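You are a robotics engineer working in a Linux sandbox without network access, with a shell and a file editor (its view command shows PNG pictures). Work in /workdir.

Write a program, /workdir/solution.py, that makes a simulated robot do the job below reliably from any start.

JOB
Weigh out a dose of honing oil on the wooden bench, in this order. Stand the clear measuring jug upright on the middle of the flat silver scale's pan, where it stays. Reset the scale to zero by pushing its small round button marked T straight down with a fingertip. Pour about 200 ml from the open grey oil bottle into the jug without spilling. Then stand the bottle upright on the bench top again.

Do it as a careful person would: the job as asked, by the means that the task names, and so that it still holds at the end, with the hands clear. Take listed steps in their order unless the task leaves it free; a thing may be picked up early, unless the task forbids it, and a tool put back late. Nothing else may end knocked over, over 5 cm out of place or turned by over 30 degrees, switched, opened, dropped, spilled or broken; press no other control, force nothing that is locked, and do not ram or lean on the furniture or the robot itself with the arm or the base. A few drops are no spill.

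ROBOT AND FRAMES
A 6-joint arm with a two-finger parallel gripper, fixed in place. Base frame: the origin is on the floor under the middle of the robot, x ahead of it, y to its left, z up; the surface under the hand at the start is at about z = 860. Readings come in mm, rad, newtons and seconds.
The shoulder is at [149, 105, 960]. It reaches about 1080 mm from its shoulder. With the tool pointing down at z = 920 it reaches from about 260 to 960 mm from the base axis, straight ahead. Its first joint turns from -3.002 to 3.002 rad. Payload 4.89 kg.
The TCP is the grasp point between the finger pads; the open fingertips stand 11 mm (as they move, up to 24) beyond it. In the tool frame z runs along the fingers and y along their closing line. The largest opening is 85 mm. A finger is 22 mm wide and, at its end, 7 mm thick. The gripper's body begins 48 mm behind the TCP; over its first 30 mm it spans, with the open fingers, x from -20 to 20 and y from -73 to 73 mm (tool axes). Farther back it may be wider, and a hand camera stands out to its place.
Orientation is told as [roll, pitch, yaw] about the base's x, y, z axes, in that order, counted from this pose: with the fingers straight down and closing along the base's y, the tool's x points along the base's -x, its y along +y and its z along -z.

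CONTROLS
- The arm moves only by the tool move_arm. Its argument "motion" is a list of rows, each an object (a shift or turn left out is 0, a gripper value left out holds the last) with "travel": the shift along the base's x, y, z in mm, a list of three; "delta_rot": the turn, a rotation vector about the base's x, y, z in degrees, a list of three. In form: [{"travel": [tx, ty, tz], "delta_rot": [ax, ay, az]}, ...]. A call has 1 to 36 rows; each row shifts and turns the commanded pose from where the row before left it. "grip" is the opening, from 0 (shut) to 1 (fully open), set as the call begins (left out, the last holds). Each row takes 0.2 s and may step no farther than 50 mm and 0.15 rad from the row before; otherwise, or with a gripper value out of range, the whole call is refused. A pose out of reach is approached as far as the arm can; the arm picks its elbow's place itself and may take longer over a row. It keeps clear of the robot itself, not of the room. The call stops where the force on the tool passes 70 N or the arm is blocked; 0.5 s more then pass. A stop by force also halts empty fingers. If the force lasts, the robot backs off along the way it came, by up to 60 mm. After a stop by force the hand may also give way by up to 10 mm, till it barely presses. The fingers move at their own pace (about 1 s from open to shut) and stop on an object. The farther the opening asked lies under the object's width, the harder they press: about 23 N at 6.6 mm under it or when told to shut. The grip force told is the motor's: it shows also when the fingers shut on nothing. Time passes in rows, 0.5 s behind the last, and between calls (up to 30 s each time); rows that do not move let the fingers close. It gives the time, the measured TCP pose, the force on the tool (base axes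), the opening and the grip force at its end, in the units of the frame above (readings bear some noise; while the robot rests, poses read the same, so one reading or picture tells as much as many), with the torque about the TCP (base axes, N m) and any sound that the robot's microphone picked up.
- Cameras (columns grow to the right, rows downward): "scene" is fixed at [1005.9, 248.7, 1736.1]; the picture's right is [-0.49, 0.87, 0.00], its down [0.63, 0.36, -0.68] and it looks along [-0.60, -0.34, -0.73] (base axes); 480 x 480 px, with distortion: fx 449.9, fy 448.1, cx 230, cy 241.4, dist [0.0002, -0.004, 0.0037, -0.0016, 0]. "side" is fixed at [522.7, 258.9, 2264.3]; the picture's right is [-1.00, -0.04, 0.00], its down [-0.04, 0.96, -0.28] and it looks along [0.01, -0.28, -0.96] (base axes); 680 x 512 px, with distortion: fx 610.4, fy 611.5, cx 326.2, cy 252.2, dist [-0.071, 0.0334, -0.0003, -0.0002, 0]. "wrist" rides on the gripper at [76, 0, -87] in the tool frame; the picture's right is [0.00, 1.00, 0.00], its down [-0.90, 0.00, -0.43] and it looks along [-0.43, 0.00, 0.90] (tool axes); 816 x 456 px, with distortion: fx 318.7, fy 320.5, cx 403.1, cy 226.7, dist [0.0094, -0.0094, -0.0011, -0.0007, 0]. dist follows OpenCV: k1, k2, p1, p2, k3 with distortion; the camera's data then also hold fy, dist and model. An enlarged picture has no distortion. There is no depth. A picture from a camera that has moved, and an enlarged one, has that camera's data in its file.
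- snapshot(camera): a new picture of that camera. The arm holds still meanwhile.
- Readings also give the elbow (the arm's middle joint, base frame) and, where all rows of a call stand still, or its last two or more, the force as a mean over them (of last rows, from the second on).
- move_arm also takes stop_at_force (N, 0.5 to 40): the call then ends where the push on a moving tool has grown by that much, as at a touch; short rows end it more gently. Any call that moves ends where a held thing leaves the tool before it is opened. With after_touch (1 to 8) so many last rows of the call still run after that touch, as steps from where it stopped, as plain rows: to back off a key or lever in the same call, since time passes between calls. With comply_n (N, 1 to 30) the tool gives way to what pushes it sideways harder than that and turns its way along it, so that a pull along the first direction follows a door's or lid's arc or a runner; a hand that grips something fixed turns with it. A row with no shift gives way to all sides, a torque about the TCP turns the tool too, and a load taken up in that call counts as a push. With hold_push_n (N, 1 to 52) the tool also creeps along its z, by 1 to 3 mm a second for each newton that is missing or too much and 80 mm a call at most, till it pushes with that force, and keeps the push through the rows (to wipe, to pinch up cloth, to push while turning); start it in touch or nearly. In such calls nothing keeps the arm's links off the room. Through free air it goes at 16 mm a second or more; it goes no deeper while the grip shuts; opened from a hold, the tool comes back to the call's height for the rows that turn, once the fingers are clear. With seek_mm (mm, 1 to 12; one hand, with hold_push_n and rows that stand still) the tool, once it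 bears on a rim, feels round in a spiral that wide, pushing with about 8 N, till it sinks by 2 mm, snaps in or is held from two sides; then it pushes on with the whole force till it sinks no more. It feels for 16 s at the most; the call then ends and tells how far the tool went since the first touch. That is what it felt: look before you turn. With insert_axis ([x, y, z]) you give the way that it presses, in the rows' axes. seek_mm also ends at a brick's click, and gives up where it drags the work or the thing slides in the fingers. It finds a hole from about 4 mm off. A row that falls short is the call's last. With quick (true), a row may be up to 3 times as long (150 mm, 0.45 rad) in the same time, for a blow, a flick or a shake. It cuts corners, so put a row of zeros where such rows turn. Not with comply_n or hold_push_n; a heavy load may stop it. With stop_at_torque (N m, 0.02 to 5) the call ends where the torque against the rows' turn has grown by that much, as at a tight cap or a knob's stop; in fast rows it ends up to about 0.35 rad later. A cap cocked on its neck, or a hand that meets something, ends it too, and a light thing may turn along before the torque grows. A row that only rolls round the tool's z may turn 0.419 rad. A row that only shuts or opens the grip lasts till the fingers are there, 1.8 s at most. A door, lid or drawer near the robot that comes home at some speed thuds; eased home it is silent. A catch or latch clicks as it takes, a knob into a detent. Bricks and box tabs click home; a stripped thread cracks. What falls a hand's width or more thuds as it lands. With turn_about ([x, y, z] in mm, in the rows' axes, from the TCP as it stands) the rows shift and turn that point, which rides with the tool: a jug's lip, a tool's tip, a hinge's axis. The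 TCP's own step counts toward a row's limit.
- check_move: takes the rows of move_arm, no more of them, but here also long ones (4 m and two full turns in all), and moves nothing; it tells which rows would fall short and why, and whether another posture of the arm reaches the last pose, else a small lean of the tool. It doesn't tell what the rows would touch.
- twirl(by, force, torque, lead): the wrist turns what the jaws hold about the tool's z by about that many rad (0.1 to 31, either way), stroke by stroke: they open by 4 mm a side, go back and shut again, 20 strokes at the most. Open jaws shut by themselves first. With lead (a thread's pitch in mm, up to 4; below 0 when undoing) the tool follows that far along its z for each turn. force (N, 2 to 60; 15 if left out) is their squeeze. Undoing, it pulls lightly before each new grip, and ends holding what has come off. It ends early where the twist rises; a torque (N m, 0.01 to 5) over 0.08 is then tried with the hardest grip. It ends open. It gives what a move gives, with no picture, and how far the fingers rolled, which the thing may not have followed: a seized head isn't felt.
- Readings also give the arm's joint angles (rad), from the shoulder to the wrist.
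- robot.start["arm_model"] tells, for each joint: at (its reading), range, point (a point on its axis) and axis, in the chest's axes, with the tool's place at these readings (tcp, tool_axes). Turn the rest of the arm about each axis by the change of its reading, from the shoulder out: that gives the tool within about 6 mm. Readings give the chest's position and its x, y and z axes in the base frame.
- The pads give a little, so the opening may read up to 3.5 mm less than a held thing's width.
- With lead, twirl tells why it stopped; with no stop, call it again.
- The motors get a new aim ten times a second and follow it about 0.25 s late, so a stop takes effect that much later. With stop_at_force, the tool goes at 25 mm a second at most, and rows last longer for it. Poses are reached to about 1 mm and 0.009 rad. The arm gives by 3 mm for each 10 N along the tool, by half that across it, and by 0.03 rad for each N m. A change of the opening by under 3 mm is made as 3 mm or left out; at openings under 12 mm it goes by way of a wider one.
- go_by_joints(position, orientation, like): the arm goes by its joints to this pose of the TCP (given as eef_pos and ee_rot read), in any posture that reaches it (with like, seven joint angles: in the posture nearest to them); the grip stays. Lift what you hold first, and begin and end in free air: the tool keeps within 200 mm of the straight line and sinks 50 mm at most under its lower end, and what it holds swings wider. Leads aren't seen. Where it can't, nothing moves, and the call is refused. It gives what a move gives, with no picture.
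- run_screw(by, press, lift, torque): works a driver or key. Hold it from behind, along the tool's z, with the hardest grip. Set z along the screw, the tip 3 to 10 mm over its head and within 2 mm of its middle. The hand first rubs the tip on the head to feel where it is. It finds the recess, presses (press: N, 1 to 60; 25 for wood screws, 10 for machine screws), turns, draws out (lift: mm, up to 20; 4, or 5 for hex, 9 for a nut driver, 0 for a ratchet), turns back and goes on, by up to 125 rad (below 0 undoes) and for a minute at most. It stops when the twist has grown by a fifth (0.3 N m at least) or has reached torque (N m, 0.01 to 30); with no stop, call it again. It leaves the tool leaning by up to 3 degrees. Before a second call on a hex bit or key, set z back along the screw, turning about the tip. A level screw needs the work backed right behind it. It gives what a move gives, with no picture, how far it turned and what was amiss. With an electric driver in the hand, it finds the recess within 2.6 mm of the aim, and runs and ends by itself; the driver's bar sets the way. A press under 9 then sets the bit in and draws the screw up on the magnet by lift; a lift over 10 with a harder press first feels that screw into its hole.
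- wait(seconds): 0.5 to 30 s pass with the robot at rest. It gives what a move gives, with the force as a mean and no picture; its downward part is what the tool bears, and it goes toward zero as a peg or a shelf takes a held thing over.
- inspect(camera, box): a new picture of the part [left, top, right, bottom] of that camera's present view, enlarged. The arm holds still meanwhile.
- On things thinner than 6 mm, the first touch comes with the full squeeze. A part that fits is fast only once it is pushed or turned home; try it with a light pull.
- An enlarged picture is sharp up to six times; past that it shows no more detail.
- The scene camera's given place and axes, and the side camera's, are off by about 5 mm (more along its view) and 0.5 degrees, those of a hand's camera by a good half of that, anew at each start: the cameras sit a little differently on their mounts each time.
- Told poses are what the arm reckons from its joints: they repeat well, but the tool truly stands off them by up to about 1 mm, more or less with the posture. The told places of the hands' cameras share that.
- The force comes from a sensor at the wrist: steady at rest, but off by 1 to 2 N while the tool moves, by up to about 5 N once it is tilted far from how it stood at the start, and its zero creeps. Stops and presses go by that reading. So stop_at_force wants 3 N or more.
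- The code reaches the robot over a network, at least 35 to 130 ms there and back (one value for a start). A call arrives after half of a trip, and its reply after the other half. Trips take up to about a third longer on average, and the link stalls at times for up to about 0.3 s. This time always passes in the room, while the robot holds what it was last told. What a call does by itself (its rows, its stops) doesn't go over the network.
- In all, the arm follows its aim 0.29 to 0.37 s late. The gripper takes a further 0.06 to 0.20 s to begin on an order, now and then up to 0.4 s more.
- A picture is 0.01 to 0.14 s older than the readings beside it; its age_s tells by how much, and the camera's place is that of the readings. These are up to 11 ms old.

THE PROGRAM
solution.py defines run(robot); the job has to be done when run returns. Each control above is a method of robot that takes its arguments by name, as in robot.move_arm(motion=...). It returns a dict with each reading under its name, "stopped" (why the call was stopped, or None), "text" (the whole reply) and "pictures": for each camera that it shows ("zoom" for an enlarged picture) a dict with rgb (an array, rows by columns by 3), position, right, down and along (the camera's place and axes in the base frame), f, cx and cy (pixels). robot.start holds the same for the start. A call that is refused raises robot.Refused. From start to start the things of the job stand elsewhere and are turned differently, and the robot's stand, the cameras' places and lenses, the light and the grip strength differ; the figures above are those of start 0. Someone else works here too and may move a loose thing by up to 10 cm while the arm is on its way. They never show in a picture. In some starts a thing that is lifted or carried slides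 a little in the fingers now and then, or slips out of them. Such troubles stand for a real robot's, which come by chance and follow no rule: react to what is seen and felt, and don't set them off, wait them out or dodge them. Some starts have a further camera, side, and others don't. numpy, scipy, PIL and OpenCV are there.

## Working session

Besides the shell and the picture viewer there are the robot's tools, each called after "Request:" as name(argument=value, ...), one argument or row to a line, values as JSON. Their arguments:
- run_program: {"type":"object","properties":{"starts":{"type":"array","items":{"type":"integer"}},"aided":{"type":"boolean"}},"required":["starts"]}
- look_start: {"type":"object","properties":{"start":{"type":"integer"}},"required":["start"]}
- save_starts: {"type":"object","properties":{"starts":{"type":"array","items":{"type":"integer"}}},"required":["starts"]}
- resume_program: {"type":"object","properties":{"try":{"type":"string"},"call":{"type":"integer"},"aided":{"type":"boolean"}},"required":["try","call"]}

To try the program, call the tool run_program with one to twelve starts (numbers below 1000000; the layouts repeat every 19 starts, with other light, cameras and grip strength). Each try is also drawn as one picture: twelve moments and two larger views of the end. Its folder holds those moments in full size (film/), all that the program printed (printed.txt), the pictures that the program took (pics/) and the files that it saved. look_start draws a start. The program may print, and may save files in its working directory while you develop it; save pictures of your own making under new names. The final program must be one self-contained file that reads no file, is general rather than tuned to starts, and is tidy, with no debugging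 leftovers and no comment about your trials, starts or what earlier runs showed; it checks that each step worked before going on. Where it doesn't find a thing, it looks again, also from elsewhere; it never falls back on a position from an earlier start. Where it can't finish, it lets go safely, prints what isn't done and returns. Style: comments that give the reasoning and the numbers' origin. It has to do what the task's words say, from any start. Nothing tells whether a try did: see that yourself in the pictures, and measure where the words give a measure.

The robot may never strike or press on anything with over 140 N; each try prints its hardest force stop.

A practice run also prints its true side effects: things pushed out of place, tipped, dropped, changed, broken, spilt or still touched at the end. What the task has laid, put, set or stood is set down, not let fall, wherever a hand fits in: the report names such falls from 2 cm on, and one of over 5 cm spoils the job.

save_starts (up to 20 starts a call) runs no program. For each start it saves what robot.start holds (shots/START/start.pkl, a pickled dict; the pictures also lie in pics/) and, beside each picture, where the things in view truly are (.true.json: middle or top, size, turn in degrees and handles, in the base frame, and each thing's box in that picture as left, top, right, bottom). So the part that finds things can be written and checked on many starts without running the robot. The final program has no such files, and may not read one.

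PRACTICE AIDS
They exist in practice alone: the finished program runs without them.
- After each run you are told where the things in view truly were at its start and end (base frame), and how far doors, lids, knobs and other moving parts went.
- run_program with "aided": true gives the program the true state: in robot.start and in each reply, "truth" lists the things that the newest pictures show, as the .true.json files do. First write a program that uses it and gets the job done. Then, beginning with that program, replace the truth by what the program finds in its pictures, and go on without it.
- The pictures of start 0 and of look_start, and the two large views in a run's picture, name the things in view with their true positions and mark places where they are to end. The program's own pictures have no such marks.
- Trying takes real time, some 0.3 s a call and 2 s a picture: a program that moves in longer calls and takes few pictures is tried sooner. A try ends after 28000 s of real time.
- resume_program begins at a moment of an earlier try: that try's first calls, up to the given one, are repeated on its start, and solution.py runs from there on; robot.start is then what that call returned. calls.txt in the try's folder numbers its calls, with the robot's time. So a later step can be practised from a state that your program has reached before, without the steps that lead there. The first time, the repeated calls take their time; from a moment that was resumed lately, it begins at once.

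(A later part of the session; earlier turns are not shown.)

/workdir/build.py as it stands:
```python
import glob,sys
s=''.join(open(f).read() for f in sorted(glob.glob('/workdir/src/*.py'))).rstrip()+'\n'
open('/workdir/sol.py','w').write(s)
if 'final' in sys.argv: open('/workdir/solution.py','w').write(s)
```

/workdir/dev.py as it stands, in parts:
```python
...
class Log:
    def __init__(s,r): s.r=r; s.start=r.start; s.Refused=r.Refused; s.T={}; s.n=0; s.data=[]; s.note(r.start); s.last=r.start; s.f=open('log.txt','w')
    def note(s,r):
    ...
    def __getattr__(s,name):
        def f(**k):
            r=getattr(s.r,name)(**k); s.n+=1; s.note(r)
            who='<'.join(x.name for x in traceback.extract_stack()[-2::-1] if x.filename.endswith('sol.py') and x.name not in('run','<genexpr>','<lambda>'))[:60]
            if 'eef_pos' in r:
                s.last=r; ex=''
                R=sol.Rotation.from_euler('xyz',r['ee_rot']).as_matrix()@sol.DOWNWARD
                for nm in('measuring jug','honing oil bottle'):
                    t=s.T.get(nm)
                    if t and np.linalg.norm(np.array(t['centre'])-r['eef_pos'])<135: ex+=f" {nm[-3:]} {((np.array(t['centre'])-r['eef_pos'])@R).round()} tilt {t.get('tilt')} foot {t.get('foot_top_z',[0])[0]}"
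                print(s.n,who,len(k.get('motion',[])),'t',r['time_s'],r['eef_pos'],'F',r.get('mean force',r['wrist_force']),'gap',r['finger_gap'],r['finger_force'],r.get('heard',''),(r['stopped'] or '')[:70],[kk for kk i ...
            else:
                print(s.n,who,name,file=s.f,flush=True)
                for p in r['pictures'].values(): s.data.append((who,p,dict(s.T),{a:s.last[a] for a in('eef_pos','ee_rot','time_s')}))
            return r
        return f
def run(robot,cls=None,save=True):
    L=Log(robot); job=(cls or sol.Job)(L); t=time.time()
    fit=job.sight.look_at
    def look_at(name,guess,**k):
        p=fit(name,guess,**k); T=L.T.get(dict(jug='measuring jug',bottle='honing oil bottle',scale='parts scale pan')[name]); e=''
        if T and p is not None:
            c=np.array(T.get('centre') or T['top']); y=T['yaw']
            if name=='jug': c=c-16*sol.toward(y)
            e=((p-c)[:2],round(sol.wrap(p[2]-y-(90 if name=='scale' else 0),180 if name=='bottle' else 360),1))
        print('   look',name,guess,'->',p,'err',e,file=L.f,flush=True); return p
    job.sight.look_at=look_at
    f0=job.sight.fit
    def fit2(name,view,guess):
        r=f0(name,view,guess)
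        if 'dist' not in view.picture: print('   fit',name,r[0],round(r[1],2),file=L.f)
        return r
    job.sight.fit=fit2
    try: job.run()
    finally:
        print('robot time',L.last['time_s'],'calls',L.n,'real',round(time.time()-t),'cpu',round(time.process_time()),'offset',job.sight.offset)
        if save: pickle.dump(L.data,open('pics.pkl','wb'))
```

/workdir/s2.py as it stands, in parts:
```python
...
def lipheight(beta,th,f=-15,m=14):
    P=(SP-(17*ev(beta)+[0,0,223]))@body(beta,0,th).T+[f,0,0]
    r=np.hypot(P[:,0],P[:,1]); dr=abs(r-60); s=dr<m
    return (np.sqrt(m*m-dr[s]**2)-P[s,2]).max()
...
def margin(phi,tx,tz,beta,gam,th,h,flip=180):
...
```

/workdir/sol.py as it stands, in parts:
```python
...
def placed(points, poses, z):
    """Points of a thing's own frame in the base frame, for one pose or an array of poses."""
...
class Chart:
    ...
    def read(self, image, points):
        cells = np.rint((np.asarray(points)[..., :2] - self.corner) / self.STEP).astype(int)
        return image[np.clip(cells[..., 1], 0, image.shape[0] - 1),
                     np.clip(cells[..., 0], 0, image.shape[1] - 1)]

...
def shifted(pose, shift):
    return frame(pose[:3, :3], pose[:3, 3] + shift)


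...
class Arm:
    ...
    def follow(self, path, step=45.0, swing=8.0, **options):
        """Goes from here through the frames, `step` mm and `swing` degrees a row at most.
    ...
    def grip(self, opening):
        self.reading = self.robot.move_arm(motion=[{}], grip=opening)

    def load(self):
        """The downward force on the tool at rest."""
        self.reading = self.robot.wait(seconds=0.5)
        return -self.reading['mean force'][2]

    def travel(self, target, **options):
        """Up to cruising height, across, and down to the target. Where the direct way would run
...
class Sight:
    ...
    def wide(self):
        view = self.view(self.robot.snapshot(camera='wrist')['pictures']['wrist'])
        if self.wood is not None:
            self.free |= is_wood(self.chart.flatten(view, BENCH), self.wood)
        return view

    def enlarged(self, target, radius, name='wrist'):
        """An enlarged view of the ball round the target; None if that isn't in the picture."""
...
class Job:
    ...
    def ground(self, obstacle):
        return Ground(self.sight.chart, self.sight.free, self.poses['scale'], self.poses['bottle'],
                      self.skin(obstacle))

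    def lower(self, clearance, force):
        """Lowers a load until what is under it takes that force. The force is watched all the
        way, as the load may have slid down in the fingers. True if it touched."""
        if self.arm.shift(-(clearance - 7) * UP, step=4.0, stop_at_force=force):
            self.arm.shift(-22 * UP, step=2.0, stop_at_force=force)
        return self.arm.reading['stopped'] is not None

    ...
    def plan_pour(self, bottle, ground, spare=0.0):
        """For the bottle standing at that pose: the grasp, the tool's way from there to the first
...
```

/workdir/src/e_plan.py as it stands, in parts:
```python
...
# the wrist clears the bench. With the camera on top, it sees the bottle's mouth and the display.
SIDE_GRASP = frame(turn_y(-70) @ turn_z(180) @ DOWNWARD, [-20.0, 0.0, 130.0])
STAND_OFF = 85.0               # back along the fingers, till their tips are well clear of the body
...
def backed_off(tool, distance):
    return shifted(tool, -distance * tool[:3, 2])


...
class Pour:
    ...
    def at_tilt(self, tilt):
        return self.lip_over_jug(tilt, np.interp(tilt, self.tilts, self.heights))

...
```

```bash
cd /workdir && cat s2.py; cat kin.py | tail -40; cat runs/013*/log.txt | sed -n 55,120p | cut -c1-230; cat disp.py; cat lay.py
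```

```text
from kin import *
import itertools
SP=surf(4,48); SP=np.vstack([SP]+[SP[-48:]+[0,0,k] for k in(5,9,13)])
def ev(d): return np.array([np.cos(np.radians(d)),np.sin(np.radians(d)),0])
def body(beta,gam,th): return Rz(gam)@Ry(th)@Rz(-beta)
def lipheight(beta,th,f=-15,m=14):
    P=(SP-(17*ev(beta)+[0,0,223]))@body(beta,0,th).T+[f,0,0]
    r=np.hypot(P[:,0],P[:,1]); dr=abs(r-60); s=dr<m
    return (np.sqrt(m*m-dr[s]**2)-P[s,2]).max()
DISP=np.array([[-102.5+a,b,0] for a in(-11,11) for b in(-28,0,28)])
PANS=[(590,-180),(816,-130),(810,-130),(768,-241),(704,-80),(645,-180)]
def margin(phi,tx,tz,beta,gam,th,h,flip=180):
    Rb=body(beta,gam,th); lip=np.array([0,0,145+h])-15*ev(gam); o=lip-Rb@(17*ev(beta)+[0,0,223])
    R=Rb@Ry(-(90-phi))@Rz(flip)@R0; p=o+Rb@[tx,0,tz]; c=p+R@CAMP
    d=(DISP-c)@R; zz=d@[-.4305,0,.9026]; u=d[:,1]/zz; v=d@[-.9026,0,-.4305]/zz
    if (zz<=0).any(): return -99,p,R,0
    m=min(np.degrees(np.arctan(1.2)-np.arctan(abs(u).max())),np.degrees(np.arctan(.66)+np.arctan(v.min())),np.degrees(np.min(np.arctan(.22+np.maximum(0,abs(u)-.6)*.5)-np.arctan(v))))
    if m<0: return m,p,R,0
    D=(DISP-c); D/=np.linalg.norm(D,axis=1)[:,None]
    Q=SP[SP[:,2]<=210]@Rb.T+o-c; Q/=np.linalg.norm(Q,axis=1)[:,None]
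    t=np.linspace(10,200,60)[:,None,None]
    if inside((c+t*D-o)@Rb).any(): return -1,p,R,0
    m=min(m,np.degrees(np.arccos((D@Q.T).max())))
    k=(145-c[2])/D[:,2]; X=c+k[:,None]*D
    return m,p,R,np.hypot(X[:,0],X[:,1]).min()
if __name__=='__main__':
  TH=(66,76,86)
  for flip in (0,180):
   res=[]
   for beta in range(0,91,10):
    H={th:max(25,lipheight(beta,th)) for th in TH}
    for phi,(tx,tz) in itertools.product((10,20,25,30,40,50),((-22,100),(-22,115),(-22,130))):
        if flip and phi>30: continue
        best=[]
        for th in TH:
            best.append(max((round(margin(phi,tx,tz,beta,gam,th,H[th],flip)[0],1),gam) for gam in range(-90,91,10)))
        res.append((min(best)[0],flip,'beta',beta,'phi',phi,'tz',tz,best))
   for r in sorted(res,reverse=True)[:16]: print(*r)
import numpy as np
from devlib import *
def ik(p,R):
    z=R[:,2]; W=p-242*z-np.array([60,0,960.])
    d=np.hypot(W[0],W[1])
    if d<140: return None
    q1=np.arctan2(W[1],W[0])-np.arcsin(134.2/d)
    r=np.array([np.cos(q1),np.sin(q1),0]); t=np.array([-r[1],r[0],0])
    k=np.cross(t,z); k/=np.linalg.norm(k)
    V=W+100*k; a,b=V@r,V[2]
    c=(a*a+b*b-425**2-392.2**2)/(2*425*392.2)
    if abs(c)>1: return None
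    q3=np.arccos(c); q2=np.arctan2(a,b)-np.arctan2(392.2*np.sin(q3),425+392.2*c)
    q4=q2+q3-np.arctan2(k[2],-k@r)
    return np.array([q1,q2,q3,q4,np.arccos(t@z),np.arctan2(np.cross(k,R[:,0])@z,k@R[:,0])])
ZS=np.array([0,5,145,152,160,170,180,190,197,210.])
A=np.array([56,58.5,58.5,56,50,40,29,19.5,17,17]); Bt=np.array([27,29,29,28,26,23.5,21,18,17,17]); N=np.array([4,4,4,4,3.7,3.3,2.8,2.3,2,2])
def inside(P,m=0):
    z=P[...,2]
    a=np.interp(z,ZS,A)+m; b=np.interp(z,ZS,Bt)+m; n=np.interp(z,ZS,N)
    return (z>-m)&(z<210+m)&((abs(P[...,0])/a)**n+(abs(P[...,1])/b)**n<1)
def surf(dz=5,na=40):
    z=np.arange(0,211,dz)[:,None]; t=np.linspace(0,2*np.pi,na,endpoint=False)[None]
    a=np.interp(z,ZS,A); b=np.interp(z,ZS,Bt); n=np.interp(z,ZS,N)
    return np.stack([a*np.sign(np.cos(t))*abs(np.cos(t))**(2/n),b*np.sign(np.sin(t))*abs(np.sin(t))**(2/n),z+0*t],-1).reshape(-1,3)
g=np.stack(np.meshgrid(np.arange(-59,60,2.),np.arange(-29,30,2.),np.arange(1,210,2.),indexing='ij'),-1).reshape(-1,3)
VOX=g[inside(g,-1.2)]
def held(beta,th):
    d=np.array([np.cos(np.radians(beta)),np.sin(np.radians(beta)),0]); up=np.cos(np.radians(th))*np.array([0,0,1])-np.sin(np.radians(th))*d
    m=VOX@up<(16*d+[0,0,210])@up
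    return m.sum()*8e-3, VOX[m].mean(0)
if __name__=='__main__':
    for p,e in (([620.4,54.1,1037.7],[0.058,1.197,1.81]),([607.8,215.7,999.3],[0.016,1.305,1.258]),([361.9,277.2,1040.9],[-0.002,-0.864,-0.337])):
        print(ik(np.array(p),Rot.from_euler('xyz',e).as_matrix()@R0).round(3))
    print(len(VOX)*8e-3)
    for b in (0,30,45,60,90): print(b,[(th,int(held(b,th)[0])) for th in range(30,95,5)])
   look bottle [598.9 196.   70.4] -> [598.9 196.3  70.4] err (array([-1.1,  1.3]), np.float64(-0.6))
42 follow<travel<pour_once<pour_oil 18 t 78.6 [565.3, 102.3, 1120.0] F [-0.1, 2.5, 1.5] gap 85.1 0.1    
43 follow<pour_once<pour_oil 5 t 80.3 [565.3, 101.5, 1018.5] F [0.0, 2.7, 1.8] gap 85.1 0.0     tle [-11.   1. 110.] tilt 0 foot 860.0
44 wide<bottle_is_at<pour_once<pour_oil snapshot
45 follow<pour_once<pour_oil 18 t 84.7 [592.3, 177.6, 990.2] F [0.6, 3.0, 1.2] gap 85.1 0.1     tle [-11.   1.  24.] tilt 0 foot 860.0
46 grip<pour_once<pour_oil 1 t 86.9 [592.5, 177.4, 990.6] F [1.02, 3.05, 2.78] gap 57.6 23.1     tle [-11.   1.  24.] tilt 0 foot 860.0
47 follow<pour_once<pour_oil 36 t 94.8 [558.9, -168.1, 1064.1] F [0.5, 2.7, -7.6] gap 57.6 22.8     tle [-11.   0.  25.] tilt 24 foot 914.0
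48 follow<pour_once<pour_oil 12 t 97.9 [608.1, -192.5, 1094.7] F [0.1, 1.8, -6.8] gap 57.6 22.4     tle [-7.  0. 33.] tilt 39 foot 946.0
49 wide<pour_once<pour_oil snapshot
50 follow<pour_once<pour_oil 4 t 99.5 [607.3, -190.9, 1094.9] F [0.1, 1.9, -8.3] gap 57.6 22.6     tle [-2.  1. 37.] tilt 37 foot 950.0
51 enlarged<pour_once<pour_oil inspect
52 follow<pour_once<pour_oil 3 t 100.9 [606.0, -191.5, 1095.5] F [0.2, 1.8, -8.4] gap 57.6 22.8     tle [-1.  1. 37.] tilt 39 foot 950.0
53 enlarged<pour_once<pour_oil inspect
54 follow<pour_once<pour_oil 3 t 102.3 [604.5, -190.4, 1094.2] F [0.4, 1.6, -8.3] gap 57.6 23.2     tle [-1.  0. 38.] tilt 41 foot 949.0
55 enlarged<pour_once<pour_oil inspect
56 follow<pour_once<pour_oil 2 t 103.5 [605.2, -190.9, 1095.4] F [1.0, 2.1, -7.7] gap 57.6 22.3     tle [-1.  1. 38.] tilt 42 foot 950.0
57 enlarged<pour_once<pour_oil inspect
58 follow<pour_once<pour_oil 1 t 104.5 [604.9, -189.9, 1094.8] F [0.0, 1.6, -8.1] gap 57.6 23.0     tle [-0.  1. 38.] tilt 43 foot 949.0
59 enlarged<pour_once<pour_oil inspect
60 follow<pour_once<pour_oil 1 t 105.5 [604.6, -190.5, 1094.5] F [0.0, 2.6, -7.9] gap 57.6 22.9     tle [-0.  1. 38.] tilt 44 foot 950.0
61 enlarged<pour_once<pour_oil inspect
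62 follow<pour_once<pour_oil 1 t 106.5 [604.9, -190.9, 1094.7] F [0.3, 1.5, -8.5] gap 57.6 22.5     tle [ 0.  1. 38.] tilt 44 foot 950.0
63 enlarged<pour_once<pour_oil inspect
64 follow<pour_once<pour_oil 1 t 107.5 [605.2, -190.6, 1094.6] F [-0.3, 1.5, -8.5] gap 57.6 23.0     tle [ 0.  1. 39.] tilt 44 foot 950.0
65 enlarged<pour_once<pour_oil inspect
66 follow<pour_once<pour_oil 1 t 108.5 [604.6, -191.0, 1095.1] F [0.6, 1.4, -7.9] gap 57.6 22.9     tle [ 1.  0. 38.] tilt 45 foot 951.0
67 enlarged<pour_once<pour_oil inspect
68 follow<pour_once<pour_oil 1 t 109.5 [605.3, -191.0, 1094.8] F [-0.2, 1.7, -8.1] gap 57.6 22.9     tle [ 2.  0. 40.] tilt 44 foot 950.0
69 enlarged<pour_once<pour_oil inspect
70 follow<pour_once<pour_oil 1 t 110.5 [605.5, -190.9, 1094.3] F [0.2, 1.1, -8.6] gap 57.6 23.1     tle [ 2.  1. 40.] tilt 45 foot 950.0
71 enlarged<pour_once<pour_oil inspect
72 load<pour_once<pour_oil 0 t 111.7 [605.4, -191.0, 1094.3] F [-0.13, 1.31, -8.26] gap 57.6 22.6     tle [ 3.  1. 40.] tilt 44 foot 950.0
73 enlarged<pour_once<pour_oil inspect
74 load<pour_once<pour_oil 0 t 112.9 [605.4, -191.0, 1094.3] F [-0.15, 1.31, -8.21] gap 57.6 22.9     tle [ 3.  1. 40.] tilt 44 foot 950.0
75 enlarged<pour_once<pour_oil inspect
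76 load<pour_once<pour_oil 0 t 114.0 [605.4, -191.0, 1094.3] F [-0.15, 1.35, -8.18] gap 57.6 22.6     tle [ 3.  1. 40.] tilt 44 foot 950.0
77 enlarged<pour_once<pour_oil inspect
78 load<pour_once<pour_oil 0 t 115.2 [605.4, -191.0, 1094.3] F [-0.17, 1.33, -8.2] gap 57.6 22.7     tle [ 3.  1. 40.] tilt 44 foot 950.0
79 enlarged<pour_once<pour_oil inspect
80 follow<pour_once<pour_oil 1 t 116.2 [604.9, -190.6, 1093.7] F [0.4, 2.1, -7.4] gap 57.6 22.6     tle [ 3. -0. 40.] tilt 45 foot 949.0
81 enlarged<pour_once<pour_oil inspect
82 follow<pour_once<pour_oil 1 t 117.2 [606.4, -190.7, 1094.3] F [0.2, 2.0, -8.9] gap 57.6 22.6     tle [ 3.  1. 40.] tilt 45 foot 950.0
83 enlarged<pour_once<pour_oil inspect
84 follow<pour_once<pour_oil 1 t 118.2 [605.8, -190.9, 1093.8] F [0.2, 1.5, -8.6] gap 57.6 22.7     tle [ 4.  1. 39.] tilt 46 foot 950.0
85 enlarged<pour_once<pour_oil inspect
86 follow<pour_once<pour_oil 1 t 119.3 [605.7, -190.8, 1092.5] F [0.3, 1.8, -9.0] gap 57.6 22.5     tle [ 3.  0. 40.] tilt 47 foot 949.0
87 enlarged<pour_once<pour_oil inspect
88 load<pour_once<pour_oil 0 t 120.5 [605.6, -190.9, 1092.5] F [0.47, 2.08, -8.71] gap 57.6 22.8     tle [ 3. -0. 40.] tilt 47 foot 949.0
89 enlarged<pour_once<pour_oil inspect
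90 load<pour_once<pour_oil 0 t 121.6 [605.6, -190.9, 1092.5] F [0.48, 2.06, -8.68] gap 57.6 22.8     tle [ 3. -0. 40.] tilt 47 foot 949.0
91 enlarged<pour_once<pour_oil inspect
92 load<pour_once<pour_oil 0 t 122.8 [605.6, -190.9, 1092.5] F [0.48, 2.05, -8.68] gap 57.6 22.6     tle [ 3. -0. 40.] tilt 47 foot 949.0
93 enlarged<pour_once<pour_oil inspect
94 load<pour_once<pour_oil 0 t 123.9 [605.6, -190.9, 1092.5] F [0.44, 2.03, -8.66] gap 57.6 22.2     tle [ 3. -0. 40.] tilt 47 foot 949.0
95 enlarged<pour_once<pour_oil inspect
96 follow<pour_once<pour_oil 1 t 124.9 [606.2, -191.3, 1093.2] F [0.3, 1.4, -8.8] gap 57.6 22.5     tle [ 3.  0. 39.] tilt 47 foot 949.0
97 enlarged<pour_once<pour_oil inspect
98 follow<pour_once<pour_oil 1 t 125.9 [606.7, -191.1, 1092.8] F [0.0, 1.8, -8.7] gap 57.6 22.3     tle [ 4.  0. 40.] tilt 48 foot 949.0
99 enlarged<pour_once<pour_oil inspect
100 load<pour_once<pour_oil 0 t 127.0 [606.6, -191.1, 1093.0] F [-0.24, 1.72, -8.87] gap 57.6 23.0     tle [ 4. -0. 40.] tilt 48 foot 950.0
101 enlarged<pour_once<pour_oil inspect
102 load<pour_once<pour_oil 0 t 128.2 [606.6, -191.1, 1093.0] F [-0.25, 1.72, -8.87] gap 57.6 22.6     tle [ 4. -0. 40.] tilt 48 foot 950.0
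103 enlarged<pour_once<pour_oil inspect
104 load<pour_once<pour_oil 0 t 129.4 [606.6, -191.1, 1092.9] F [-0.27, 1.7, -8.86] gap 57.6 22.8     tle [ 4. -0. 39.] tilt 48 foot 950.0
105 enlarged<pour_once<pour_oil inspect
106 load<pour_once<pour_oil 0 t 130.5 [606.6, -191.1, 1093.0] F [-0.23, 1.73, -8.88] gap 57.6 22.9     tle [ 4. -0. 40.] tilt 48 foot 950.0
from sol import *; import pickle,sys; from mont import mont
def panel(p,S):
    v=View(p); k=refine(lambda P,g:panel_evidence(v,P,g),S,((9,0,3),(3,0,2))) if 0 else S
    X,Y=np.meshgrid(np.arange(20,-20,-.25),np.arange(42,-42,-.25),indexing='ij')
    c=v.sample(placed(DISPLAY+np.stack([X,Y,0*X],-1),k,PAN))[...,0]; return np.uint8(np.clip(np.nan_to_num(np.exp(c))*1.4,0,255))
if __name__=='__main__':
    d=pickle.load(open(sys.argv[1]+'/pics.pkl','rb')); ims=[]; W=[]
    for who,p,T,r in d:
        S=np.array([*T['parts scale pan']['top'][:2],0.])
        if who.startswith('enlarged<pour') : i=panel(p,S); cv2.putText(i,str(r['time_s']),(2,14),0,.5,0); ims.append(i)
        if who.startswith('wide<pour') or 'bottle_is' in who: W.append(p['rgb'][...,::-1])
    cv2.imwrite('v/a.png',mont(ims,6,280)); cv2.imwrite('v/b.png',mont(W+[d[-1][1]['rgb'][...,::-1]],2))
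import json,glob,numpy as np
L=[]
for i in range(19):
    th={}
    for f in glob.glob(f'/workdir/shots/{i}/pics/*.true.json'):
        for t in json.load(open(f))['things']: th[t['name']]=t
    L.append(dict(B=np.array(th['honing oil bottle']['centre'][:2]+[860.]),by=th['honing oil bottle']['yaw'],S=np.array(th['parts scale pan']['top']),J=np.array(th['measuring jug']['centre']),jy=th['measuring jug']['yaw'],bench=th['checking bench top']['top']))
```

```bash
cd /workdir && cat > t12.py <<'E'
from s2 import *
TH=(66,76,86)
for beta in (-30,-43,-50,-60,-70,-80):
    H={th:max(30,lipheight(beta,th,m=20)) for th in TH}
    for phi,(tx,tz) in itertools.product((20,30),((-20,90),(-20,100),(-20,110),(-20,130))):
        best=[max((round(margin(phi,tx,tz,beta,gam,th,H[th],180)[0],1),gam) for gam in range(-90,91,5)) for th in TH]
        print(beta,phi,tz,[(float(a),b) for a,b in best],[int(h) for h in H.values()])
E
python t12.py; ls runs; sed -n 1,60p runs/010*/printed.txt | cut -c1-220
```

```text
-30 20 90 [(6.5, -50), (3.7, -30), (-0.3, -15)] [85, 67, 48]
-30 20 100 [(8.4, -50), (6.3, -30), (2.1, -10)] [85, 67, 48]
-30 20 110 [(9.6, -45), (8.2, -30), (4.4, -15)] [85, 67, 48]
-30 20 130 [(12.5, -45), (12.6, -35), (8.2, -20)] [85, 67, 48]
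-30 30 90 [(3.7, -45), (-0.4, -25), (-6.4, -10)] [85, 67, 48]
-30 30 100 [(6.2, -40), (2.5, -20), (-3.9, -10)] [85, 67, 48]
-30 30 110 [(8.6, -40), (5.1, -20), (-1.6, -10)] [85, 67, 48]
-30 30 130 [(11.9, -40), (8.1, -25), (2.5, -10)] [85, 67, 48]
-43 20 90 [(6.6, -30), (5.9, -20), (2.8, -10)] [79, 60, 44]
-43 20 100 [(7.6, -30), (7.9, -15), (5.1, -10)] [79, 60, 44]
-43 20 110 [(9.5, -25), (9.8, -15), (7.3, -10)] [79, 60, 44]
-43 20 130 [(12.0, -25), (11.7, -15), (10.9, -5)] [79, 60, 44]
-43 30 90 [(4.3, -25), (4.6, -15), (-4.0, -10)] [79, 60, 44]
-43 30 100 [(7.3, -25), (6.3, -10), (-1.0, -15)] [79, 60, 44]
-43 30 110 [(8.4, -25), (8.5, -10), (1.5, -15)] [79, 60, 44]
-43 30 130 [(11.3, -20), (11.4, -10), (5.3, -15)] [79, 60, 44]
-50 20 90 [(6.0, -20), (5.7, -5), (3.0, -5)] [74, 56, 41]
-50 20 100 [(7.1, -15), (8.3, -5), (4.7, 0)] [74, 56, 41]
-50 20 110 [(9.1, -15), (9.3, -5), (7.0, 0)] [74, 56, 41]
-50 20 130 [(11.1, -15), (11.9, 0), (10.3, 5)] [74, 56, 41]
-50 30 90 [(4.1, -20), (4.4, -5), (-2.9, -10)] [74, 56, 41]
-50 30 100 [(7.1, -15), (6.2, 0), (-0.8, -5)] [74, 56, 41]
-50 30 110 [(8.4, -15), (8.3, 0), (1.7, -5)] [74, 56, 41]
-50 30 130 [(11.2, -10), (11.2, 0), (5.1, 0)] [74, 56, 41]
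-60 20 90 [(5.9, -5), (6.8, 10), (1.5, 10)] [67, 50, 37]
-60 20 100 [(7.4, -5), (9.2, 15), (3.6, 10)] [67, 50, 37]
-60 20 110 [(9.3, 0), (10.6, 20), (5.1, 15)] [67, 50, 37]
-60 20 130 [(9.8, 45), (13.4, 20), (8.7, 15)] [67, 50, 37]
-60 30 90 [(5.0, -5), (3.7, 10), (-3.4, 5)] [67, 50, 37]
-60 30 100 [(7.3, 0), (5.7, 10), (-1.3, 5)] [67, 50, 37]
-60 30 110 [(9.2, 0), (7.1, 10), (0.3, 10)] [67, 50, 37]
-60 30 130 [(11.9, 5), (10.9, 15), (4.8, 10)] [67, 50, 37]
-70 20 90 [(7.0, 40), (5.9, 25), (-0.3, 20)] [60, 45, 33]
-70 20 100 [(9.6, 40), (7.4, 30), (1.0, 25)] [60, 45, 33]
-70 20 110 [(11.6, 40), (9.3, 30), (3.6, 25)] [60, 45, 33]
-70 20 130 [(14.2, 40), (12.2, 35), (6.8, 30)] [60, 45, 33]
-70 30 90 [(6.3, 15), (2.3, 20), (-5.0, 15)] [60, 45, 33]
-70 30 100 [(9.4, 30), (3.8, 20), (-3.3, 20)] [60, 45, 33]
-70 30 110 [(11.7, 30), (5.9, 25), (-0.5, 20)] [60, 45, 33]
-70 30 130 [(14.9, 30), (8.9, 25), (2.8, 25)] [60, 45, 33]
-80 20 90 [(8.8, 40), (2.8, 35), (-3.5, 30)] [54, 41, 30]
-80 20 100 [(9.9, 40), (4.7, 40), (-1.5, 35)] [54, 41, 30]
-80 20 110 [(10.9, 40), (5.9, 45), (0.3, 35)] [54, 41, 30]
-80 20 130 [(12.2, 45), (8.4, 45), (3.6, 40)] [54, 41, 30]
-80 30 90 [(6.4, 35), (-0.3, 30), (-7.6, 25)] [54, 41, 30]
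-80 30 100 [(7.7, 35), (2.0, 35), (-5.1, 30)] [54, 41, 30]
-80 30 110 [(9.0, 35), (3.5, 35), (-3.1, 30)] [54, 41, 30]
-80 30 130 [(11.4, 35), (6.3, 35), (0.8, 35)] [54, 41, 30]
002_start0
003_start0
004_start0
005_start0
006_start0
007_start18
008_start0
008_start1
008_start2
008_start3
008_start4
008_start5
009_start0
010_start0
011_start10
011_start11
011_start13
011_start14
011_start7
011_start8
011_start9
012_start0
013_start0
near t 107.7 [635.4, -134.6, 1098.7] [0.003, 0.105, 2.443] F [0.4, 0.2, -9.4] M [-0.06, 0.0, -0.03] gap 57.2 22.5 None [-0.447, 0.152, 0.0, 1.548, 1.803, 1.6, -2.892] []
71 110.8 -9.15 [[647.0, -146.0, 1082.0], -40.0, 70] None
73 114.0 -9.36 [[648.0, -145.0, 1083.0], -40.0, 72] None
75 117.1 -8.85 [[646.0, -145.0, 1084.0], -41.0, 74] None
77 120.3 -8.19 [[647.0, -145.0, 1085.0], -41.0, 76] None
79 123.5 -7.99 [[647.0, -146.0, 1086.0], -39.0, 78] None
81 126.6 -8.1 [[646.0, -145.0, 1087.0], -43.0, 80] None
83 129.8 -7.77 [[647.0, -145.0, 1088.0], -38.0, 82] None
85 132.9 -7.18 [[646.0, -145.0, 1087.0], -41.0, 84] None
87 136.1 -7.31 [[646.0, -146.0, 1089.0], -46.0, 86] None
89 139.3 -6.14 [[647.0, -146.0, 1089.0], -32.0, 88] None
91 142.4 -6.31 [[648.0, -146.0, 1090.0], 170.0, 90] None
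93 145.6 -5.22 [[649.0, -146.0, 1091.0], 143.0, 92] None
95 148.8 -4.83 [[649.0, -148.0, 1091.0], 142.0, 94] None
```

```bash
cd /workdir && sed -n 36,48p runs/013*/calls.txt | cut -c1-160; grep -n "look" runs/013*/log.txt | cut -c1-200; cat runs/013*/printed.txt | head -8 | cut -c1-200; ls runs/013*
```

```text
36 70.7 s move_arm
37 70.7 s snapshot
38 70.8 s inspect
39 74.0 s move_arm
40 74.1 s snapshot
41 74.2 s inspect
42 78.6 s move_arm
43 80.3 s move_arm
44 80.4 s snapshot
45 84.7 s move_arm
46 86.9 s move_arm
47 94.8 s move_arm
48 97.9 s move_arm
7:7 follow<travel<look_at<locate<calibrate 13 t 12.2 [723.9, -206.0, 1198.2] F [0.1, -0.4, -0.5] gap 85.1 0.0    
8:8 wide<look_at<locate<calibrate snapshot
9:9 enlarged<look_at<locate<calibrate inspect
11:   look scale [ 718.5 -205.8   -0. ] -> [ 720.2 -206.3   -0. ] err (array([ 2.2, -0.3]), np.float64(0.0))
12:10 follow<travel<look_at<calibrate 23 t 17.8 [665.5, -216.6, 1198.5] F [0.7, 0.1, 0.1] gap 85.1 0.1    
13:11 wide<look_at<calibrate snapshot
14:12 enlarged<look_at<calibrate inspect
16:   look scale [ 720.2 -206.3   -0. ] -> [ 716.2 -203.1    0.2] err (array([-1.8,  2.9]), np.float64(0.2))
17:13 follow<travel<look_at<locate 23 t 24.4 [642.1, 193.1, 1240.3] F [0.1, -1.3, -0.2] gap 85.1 0.0    
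18:14 wide<look_at<locate snapshot
19:15 enlarged<look_at<locate inspect
21:   look bottle [602.6 193.7  70.8] -> [598.9 196.   70.4] err (array([-1.1,  1. ]), np.float64(-0.6))
22:16 follow<travel<look_at<locate<place_jug 17 t 29.0 [544.6, -466.4, 1186.4] F [0.2, -0.3, -0.3] gap 85.1 0.1    
23:17 wide<look_at<locate<place_jug snapshot
24:18 enlarged<look_at<locate<place_jug inspect
26:   look jug [ 503.5 -465.5   89. ] -> [ 502. -464.   89.] err (array([-0.72,  1.  ]), np.float64(0.0))
36:28 follow<travel<look_at<locate<place_jug 14 t 54.3 [749.7, -178.7, 1186.4] F [-0.2, -0.7, -0.6] gap 85.1 0.0    
37:29 wide<look_at<locate<place_jug snapshot
38:30 enlarged<look_at<locate<place_jug inspect
40:   look jug [ 718.88 -204.9   -44.92] -> [ 717.88 -206.4   313.  ] err (array([ 1.  , -0.91]), np.float64(-1.0))
46:36 follow<travel<look_at<locate 7 t 70.7 [724.3, -205.1, 1200.3] F [-0.6, -1.4, -0.1] gap 85.1 0.0    
47:37 wide<look_at<locate snapshot
48:38 enlarged<look_at<locate inspect
50:   look scale [ 718.47 -204.36   -0.  ] -> [ 717.97 -203.66    0.2 ] err (array([-0.03,  2.34]), np.float64(0.2))
51:39 follow<travel<look_at<locate<pour_oil 12 t 74.0 [638.3, 197.0, 1240.2] F [0.1, -1.5, -0.6] gap 85.1 0.1    
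52:40 wide<look_at<locate<pour_oil snapshot
53:41 enlarged<look_at<locate<pour_oil inspect
55:   look bottle [598.9 196.   70.4] -> [598.9 196.3  70.4] err (array([-1.1,  1.3]), np.float64(-0.6))
133:119 follow<travel<look_at<locate 20 t 156.4 [639.0, 197.9, 1240.9] F [0.0, -0.8, -1.0] gap 85.1 0.0    
134:120 wide<look_at<locate snapshot
135:121 enlarged<look_at<locate inspect
137:122 follow<travel<look_at<locate 3 t 158.2 [649.7, 231.0, 1241.2] F [-1.2, -0.6, 0.0] gap 85.1 0.0    
138:123 wide<look_at<locate snapshot
139:124 enlarged<look_at<locate inspect
141:   look bottle [598.87 197.1   70.39] -> [611.17 231.8   71.2 ] err (array([-0.83,  0.8 ]), np.float64(-0.8))
142:125 follow<travel<look_at<locate 12 t 161.6 [724.7, -204.6, 1197.9] F [0.0, -0.1, -0.1] gap 85.1 0.1    
143:126 wide<look_at<locate snapshot
144:127 enlarged<look_at<locate inspect
146:   look scale [ 717.97 -203.66    0.2 ] -> [ 718.27 -204.16    0.2 ] err (array([0.27, 1.84]), np.float64(0.2))
jug_is_at [ 2.  -4.5 35. ] 0.17330280445522542
bottle_is_at [3. 1. 0.] 0.27629665822191185
60 99.5 [[-0.6, -0.2, -0.1], [-0.3, -0.4, 0.1]]
64 100.9 [[-0.3, 0.6, -0.6], [0.1, 0.2, 0.1]]
67 102.3 [[0.7, -0.3, 0.7], [0.0, 0.2, 0.2]]
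69 103.5 [[-0.2, 0.2, -0.5], [-0.0, -0.1, -0.3]]
70.0 104.5 [[0.0, -0.8, 0.1], [0.2, 0.0, 0.2]]
71.0 105.5 [[0.3, -0.2, 0.4], [-0.4, 0.0, 0.2]]
calls.txt
film
film.png
log.txt
pics
pics.pkl
printed.txt
solution.py
```

```bash
cd /workdir
python - <<'E'
import re
s=open('/workdir/dev.py').read()
s=s.replace("""'gap',r['finger_gap']""","""'M',r['moment'],'gap',r['finger_gap']""")
s=s.replace("""def run(robot,cls=None,save=True):
    L=Log(robot); job""","""def run(robot,cls=None,save=True):
    if 'wrist' not in robot.start.get('pictures',{}) or 'eef_pos' not in robot.start:
        st=dict(robot.wait(seconds=0.5)); st['pictures']={}
        for c in('wrist','scene','side'):
            try: r=robot.snapshot(camera=c); st['pictures'].update(r['pictures']); st['truth']=r.get('truth')
            except Exception as e: pass
        robot.start=st
    L=Log(robot); job""")
s=s.replace("s.last=r; ex=''","s.last=r; ex=''; s.reads.append((who,{a:b for a,b in r.items() if a not in('pictures','text','truth')},dict(s.T)))")
s=s.replace("s.data=[];","s.data=[]; s.reads=[];")
s=s.replace("if save: pickle.dump(L.data,open('pics.pkl','wb'))","pickle.dump(L.reads,open('reads.pkl','wb'))\n        if save: pickle.dump(L.data,open('pics.pkl','wb'))")
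open('/workdir/dev.py','w').write(s)
E
sed -i 's/\[-20.0, 0.0, 130.0\]/[-20.0, 0.0, 100.0]/' src/e_plan.py && python build.py
cat > solution.py <<'E'
import sys; sys.path.insert(0,'/workdir')
import dev, sol, numpy as np
class J(sol.Job):
    def run(s):
        s.poses.update(scale=np.array([718.,-204.5,0.]),jug=np.array([717.9,-206.4,-47.]),bottle=np.array([599.,196.,70.5]))
        s.sight.free[:]=True; s.sight.free[:,:60]=False
        g=s.ground('jug'); grasp,way,pour=s.plan_pour(s.poses['bottle'],g); arm=s.arm
        print(pour.direction)
        ready=sol.backed_off(grasp,85)
        arm.travel(sol.shifted(ready,100*sol.UP),grip=1.0); arm.follow([ready],step=25.); s.sight.wide()
        arm.follow([grasp],step=5.,stop_at_force=6.); arm.load(); arm.grip(0.); arm.load(); s.sight.wide()
        arm.follow(way[:1]); arm.load(); s.sight.wide()
        arm.follow(way[:-11],step=20,swing=5.); arm.load()
        for w in way[-11:]: arm.follow([w],step=20,swing=5.); arm.load()
        s.dose(pour)
        arm.follow(way[::-1],step=20,swing=5.); arm.load(); s.sight.wide(); s.lower(24,6.); arm.load()
        arm.grip(1.); arm.follow([sol.backed_off(arm.tool,85)],step=15.)
        s.sight.wide()
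    def dose(s,pour):
        D=sol.placed(sol.DISPLAY,s.poses['scale'],sol.PAN)
        s.sight.wide()
        for th in [60,64,67,69]+list(np.arange(70,86.1,1)):
            s.arm.follow([pour.at_tilt(th)@sol.SIDE_GRASP],step=10,swing=1.5); print(th,s.arm.reading['time_s'])
            s.sight.enlarged(D,50)
            if th in(74,77,80,83):
                for k in range(4): s.arm.load(); s.sight.enlarged(D,50)
        s.sight.wide()
        s.arm.follow([pour.at_tilt(t)@sol.SIDE_GRASP for t in (78,72,66,60,55)],step=20,swing=4)
        s.sight.enlarged(D,50)
def run(robot): dev.run(robot,J)
E
```

```text
(no output)
```

Request:
resume_program(
  try="013_start0",
  call=41,
  aided=true,
)

```text
start 0: the program ran to its end; ended at 188 s after 127 calls; force stops 0; side effects: none; picture: runs/014_start0/film.png
truly, at the start (base frame, mm): measuring jug middle [503.0, -449.0, 932.0], turned 89.0 degrees; parts scale pan top [718.0, -206.0, 878.0], turned -90.0 degrees; parts scale tare button middle [614.0, -261.0, 879.0], slid to -0.0 (shut 0.0, open 2.0); honing oil bottle middle [600.0, 195.0, 971.0], turned -109.0 degrees; checking bench top top [790.0, -180.0, 860.0], turned 90.0 degrees
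truly, at the end (base frame, mm): measuring jug middle [728.0, -217.0, 950.0], turned -46.0 degrees; parts scale pan top [718.0, -206.0, 878.0], turned -90.0 degrees; parts scale tare button middle [614.0, -261.0, 879.0], slid to -0.0 (shut 0.0, open 2.0); honing oil bottle middle [600.0, 195.0, 971.0], turned -109.0 degrees; checking bench top top [790.0, -180.0, 860.0], turned 90.0 degrees; honed gear blank middle [741.0, 129.0, 884.0], turned 140.0 degrees; honed gear blank middle [741.0, 29.0, 884.0], turned 110.0 degrees; honed gear blank middle [741.0, 229.0, 884.0], turned 90.0 degrees; blue peg tray middle [790.0, 129.0, 893.0], turned -90.0 degrees; lid middle [530.0, 350.0, 871.0], turned 90.0 degrees; honed gear blank middle [839.0, 129.0, 884.0], turned -70.0 degrees; honed gear blank middle [839.0, 29.0, 884.0], turned -20.0 degrees; honed gear blank middle [839.0, 229.0, 884.0], turned -120.0 degrees; parts scale middle [700.0, -206.0, 869.0], turned -90.0 degrees; sponge middle [790.0, 374.0, 876.0]
truly, parts that move: parts scale tare button slides from 0 (shut) to 2 (open) mm: -0 at the start, -0 to -0 on the way, -0 at the end; gauge plunger slides from 0 (shut) to 28 (open) mm: -0 at the start, -0 to -0 on the way, -0 at the end; top bench drawer slides from 0 (shut) to 420 (open) mm: 0 at the start, 0 to 0 on the way, 0 at the end; demagnetiser switch turns from 0 (shut) to 90 (open) degrees: 0 at the start, 0 to 0 on the way, 0 at the end
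/workdir/sol.py:644: RuntimeWarning: overflow encountered in multiply
  return cv2.distanceTransform(np.uint8(mask == 0), cv2.DIST_L2, 5) * Chart.STEP
-15.0
60 125.5
64 126.9
67 128.1
69 129.3
70.0 130.3
71.0 131.4
72.0 132.4
73.0 133.4
74.0 134.4
75.0 140.0
76.0 141.0
77.0 142.0
78.0 147.6
79.0 148.6
80.0 149.6
81.0 155.2
82.0 156.2
83.0 157.2
84.0 162.8
85.0 163.8
86.0 164.8
robot time 187.9 calls 123 real 1263 cpu 2 offset [0. 0. 0.]
```

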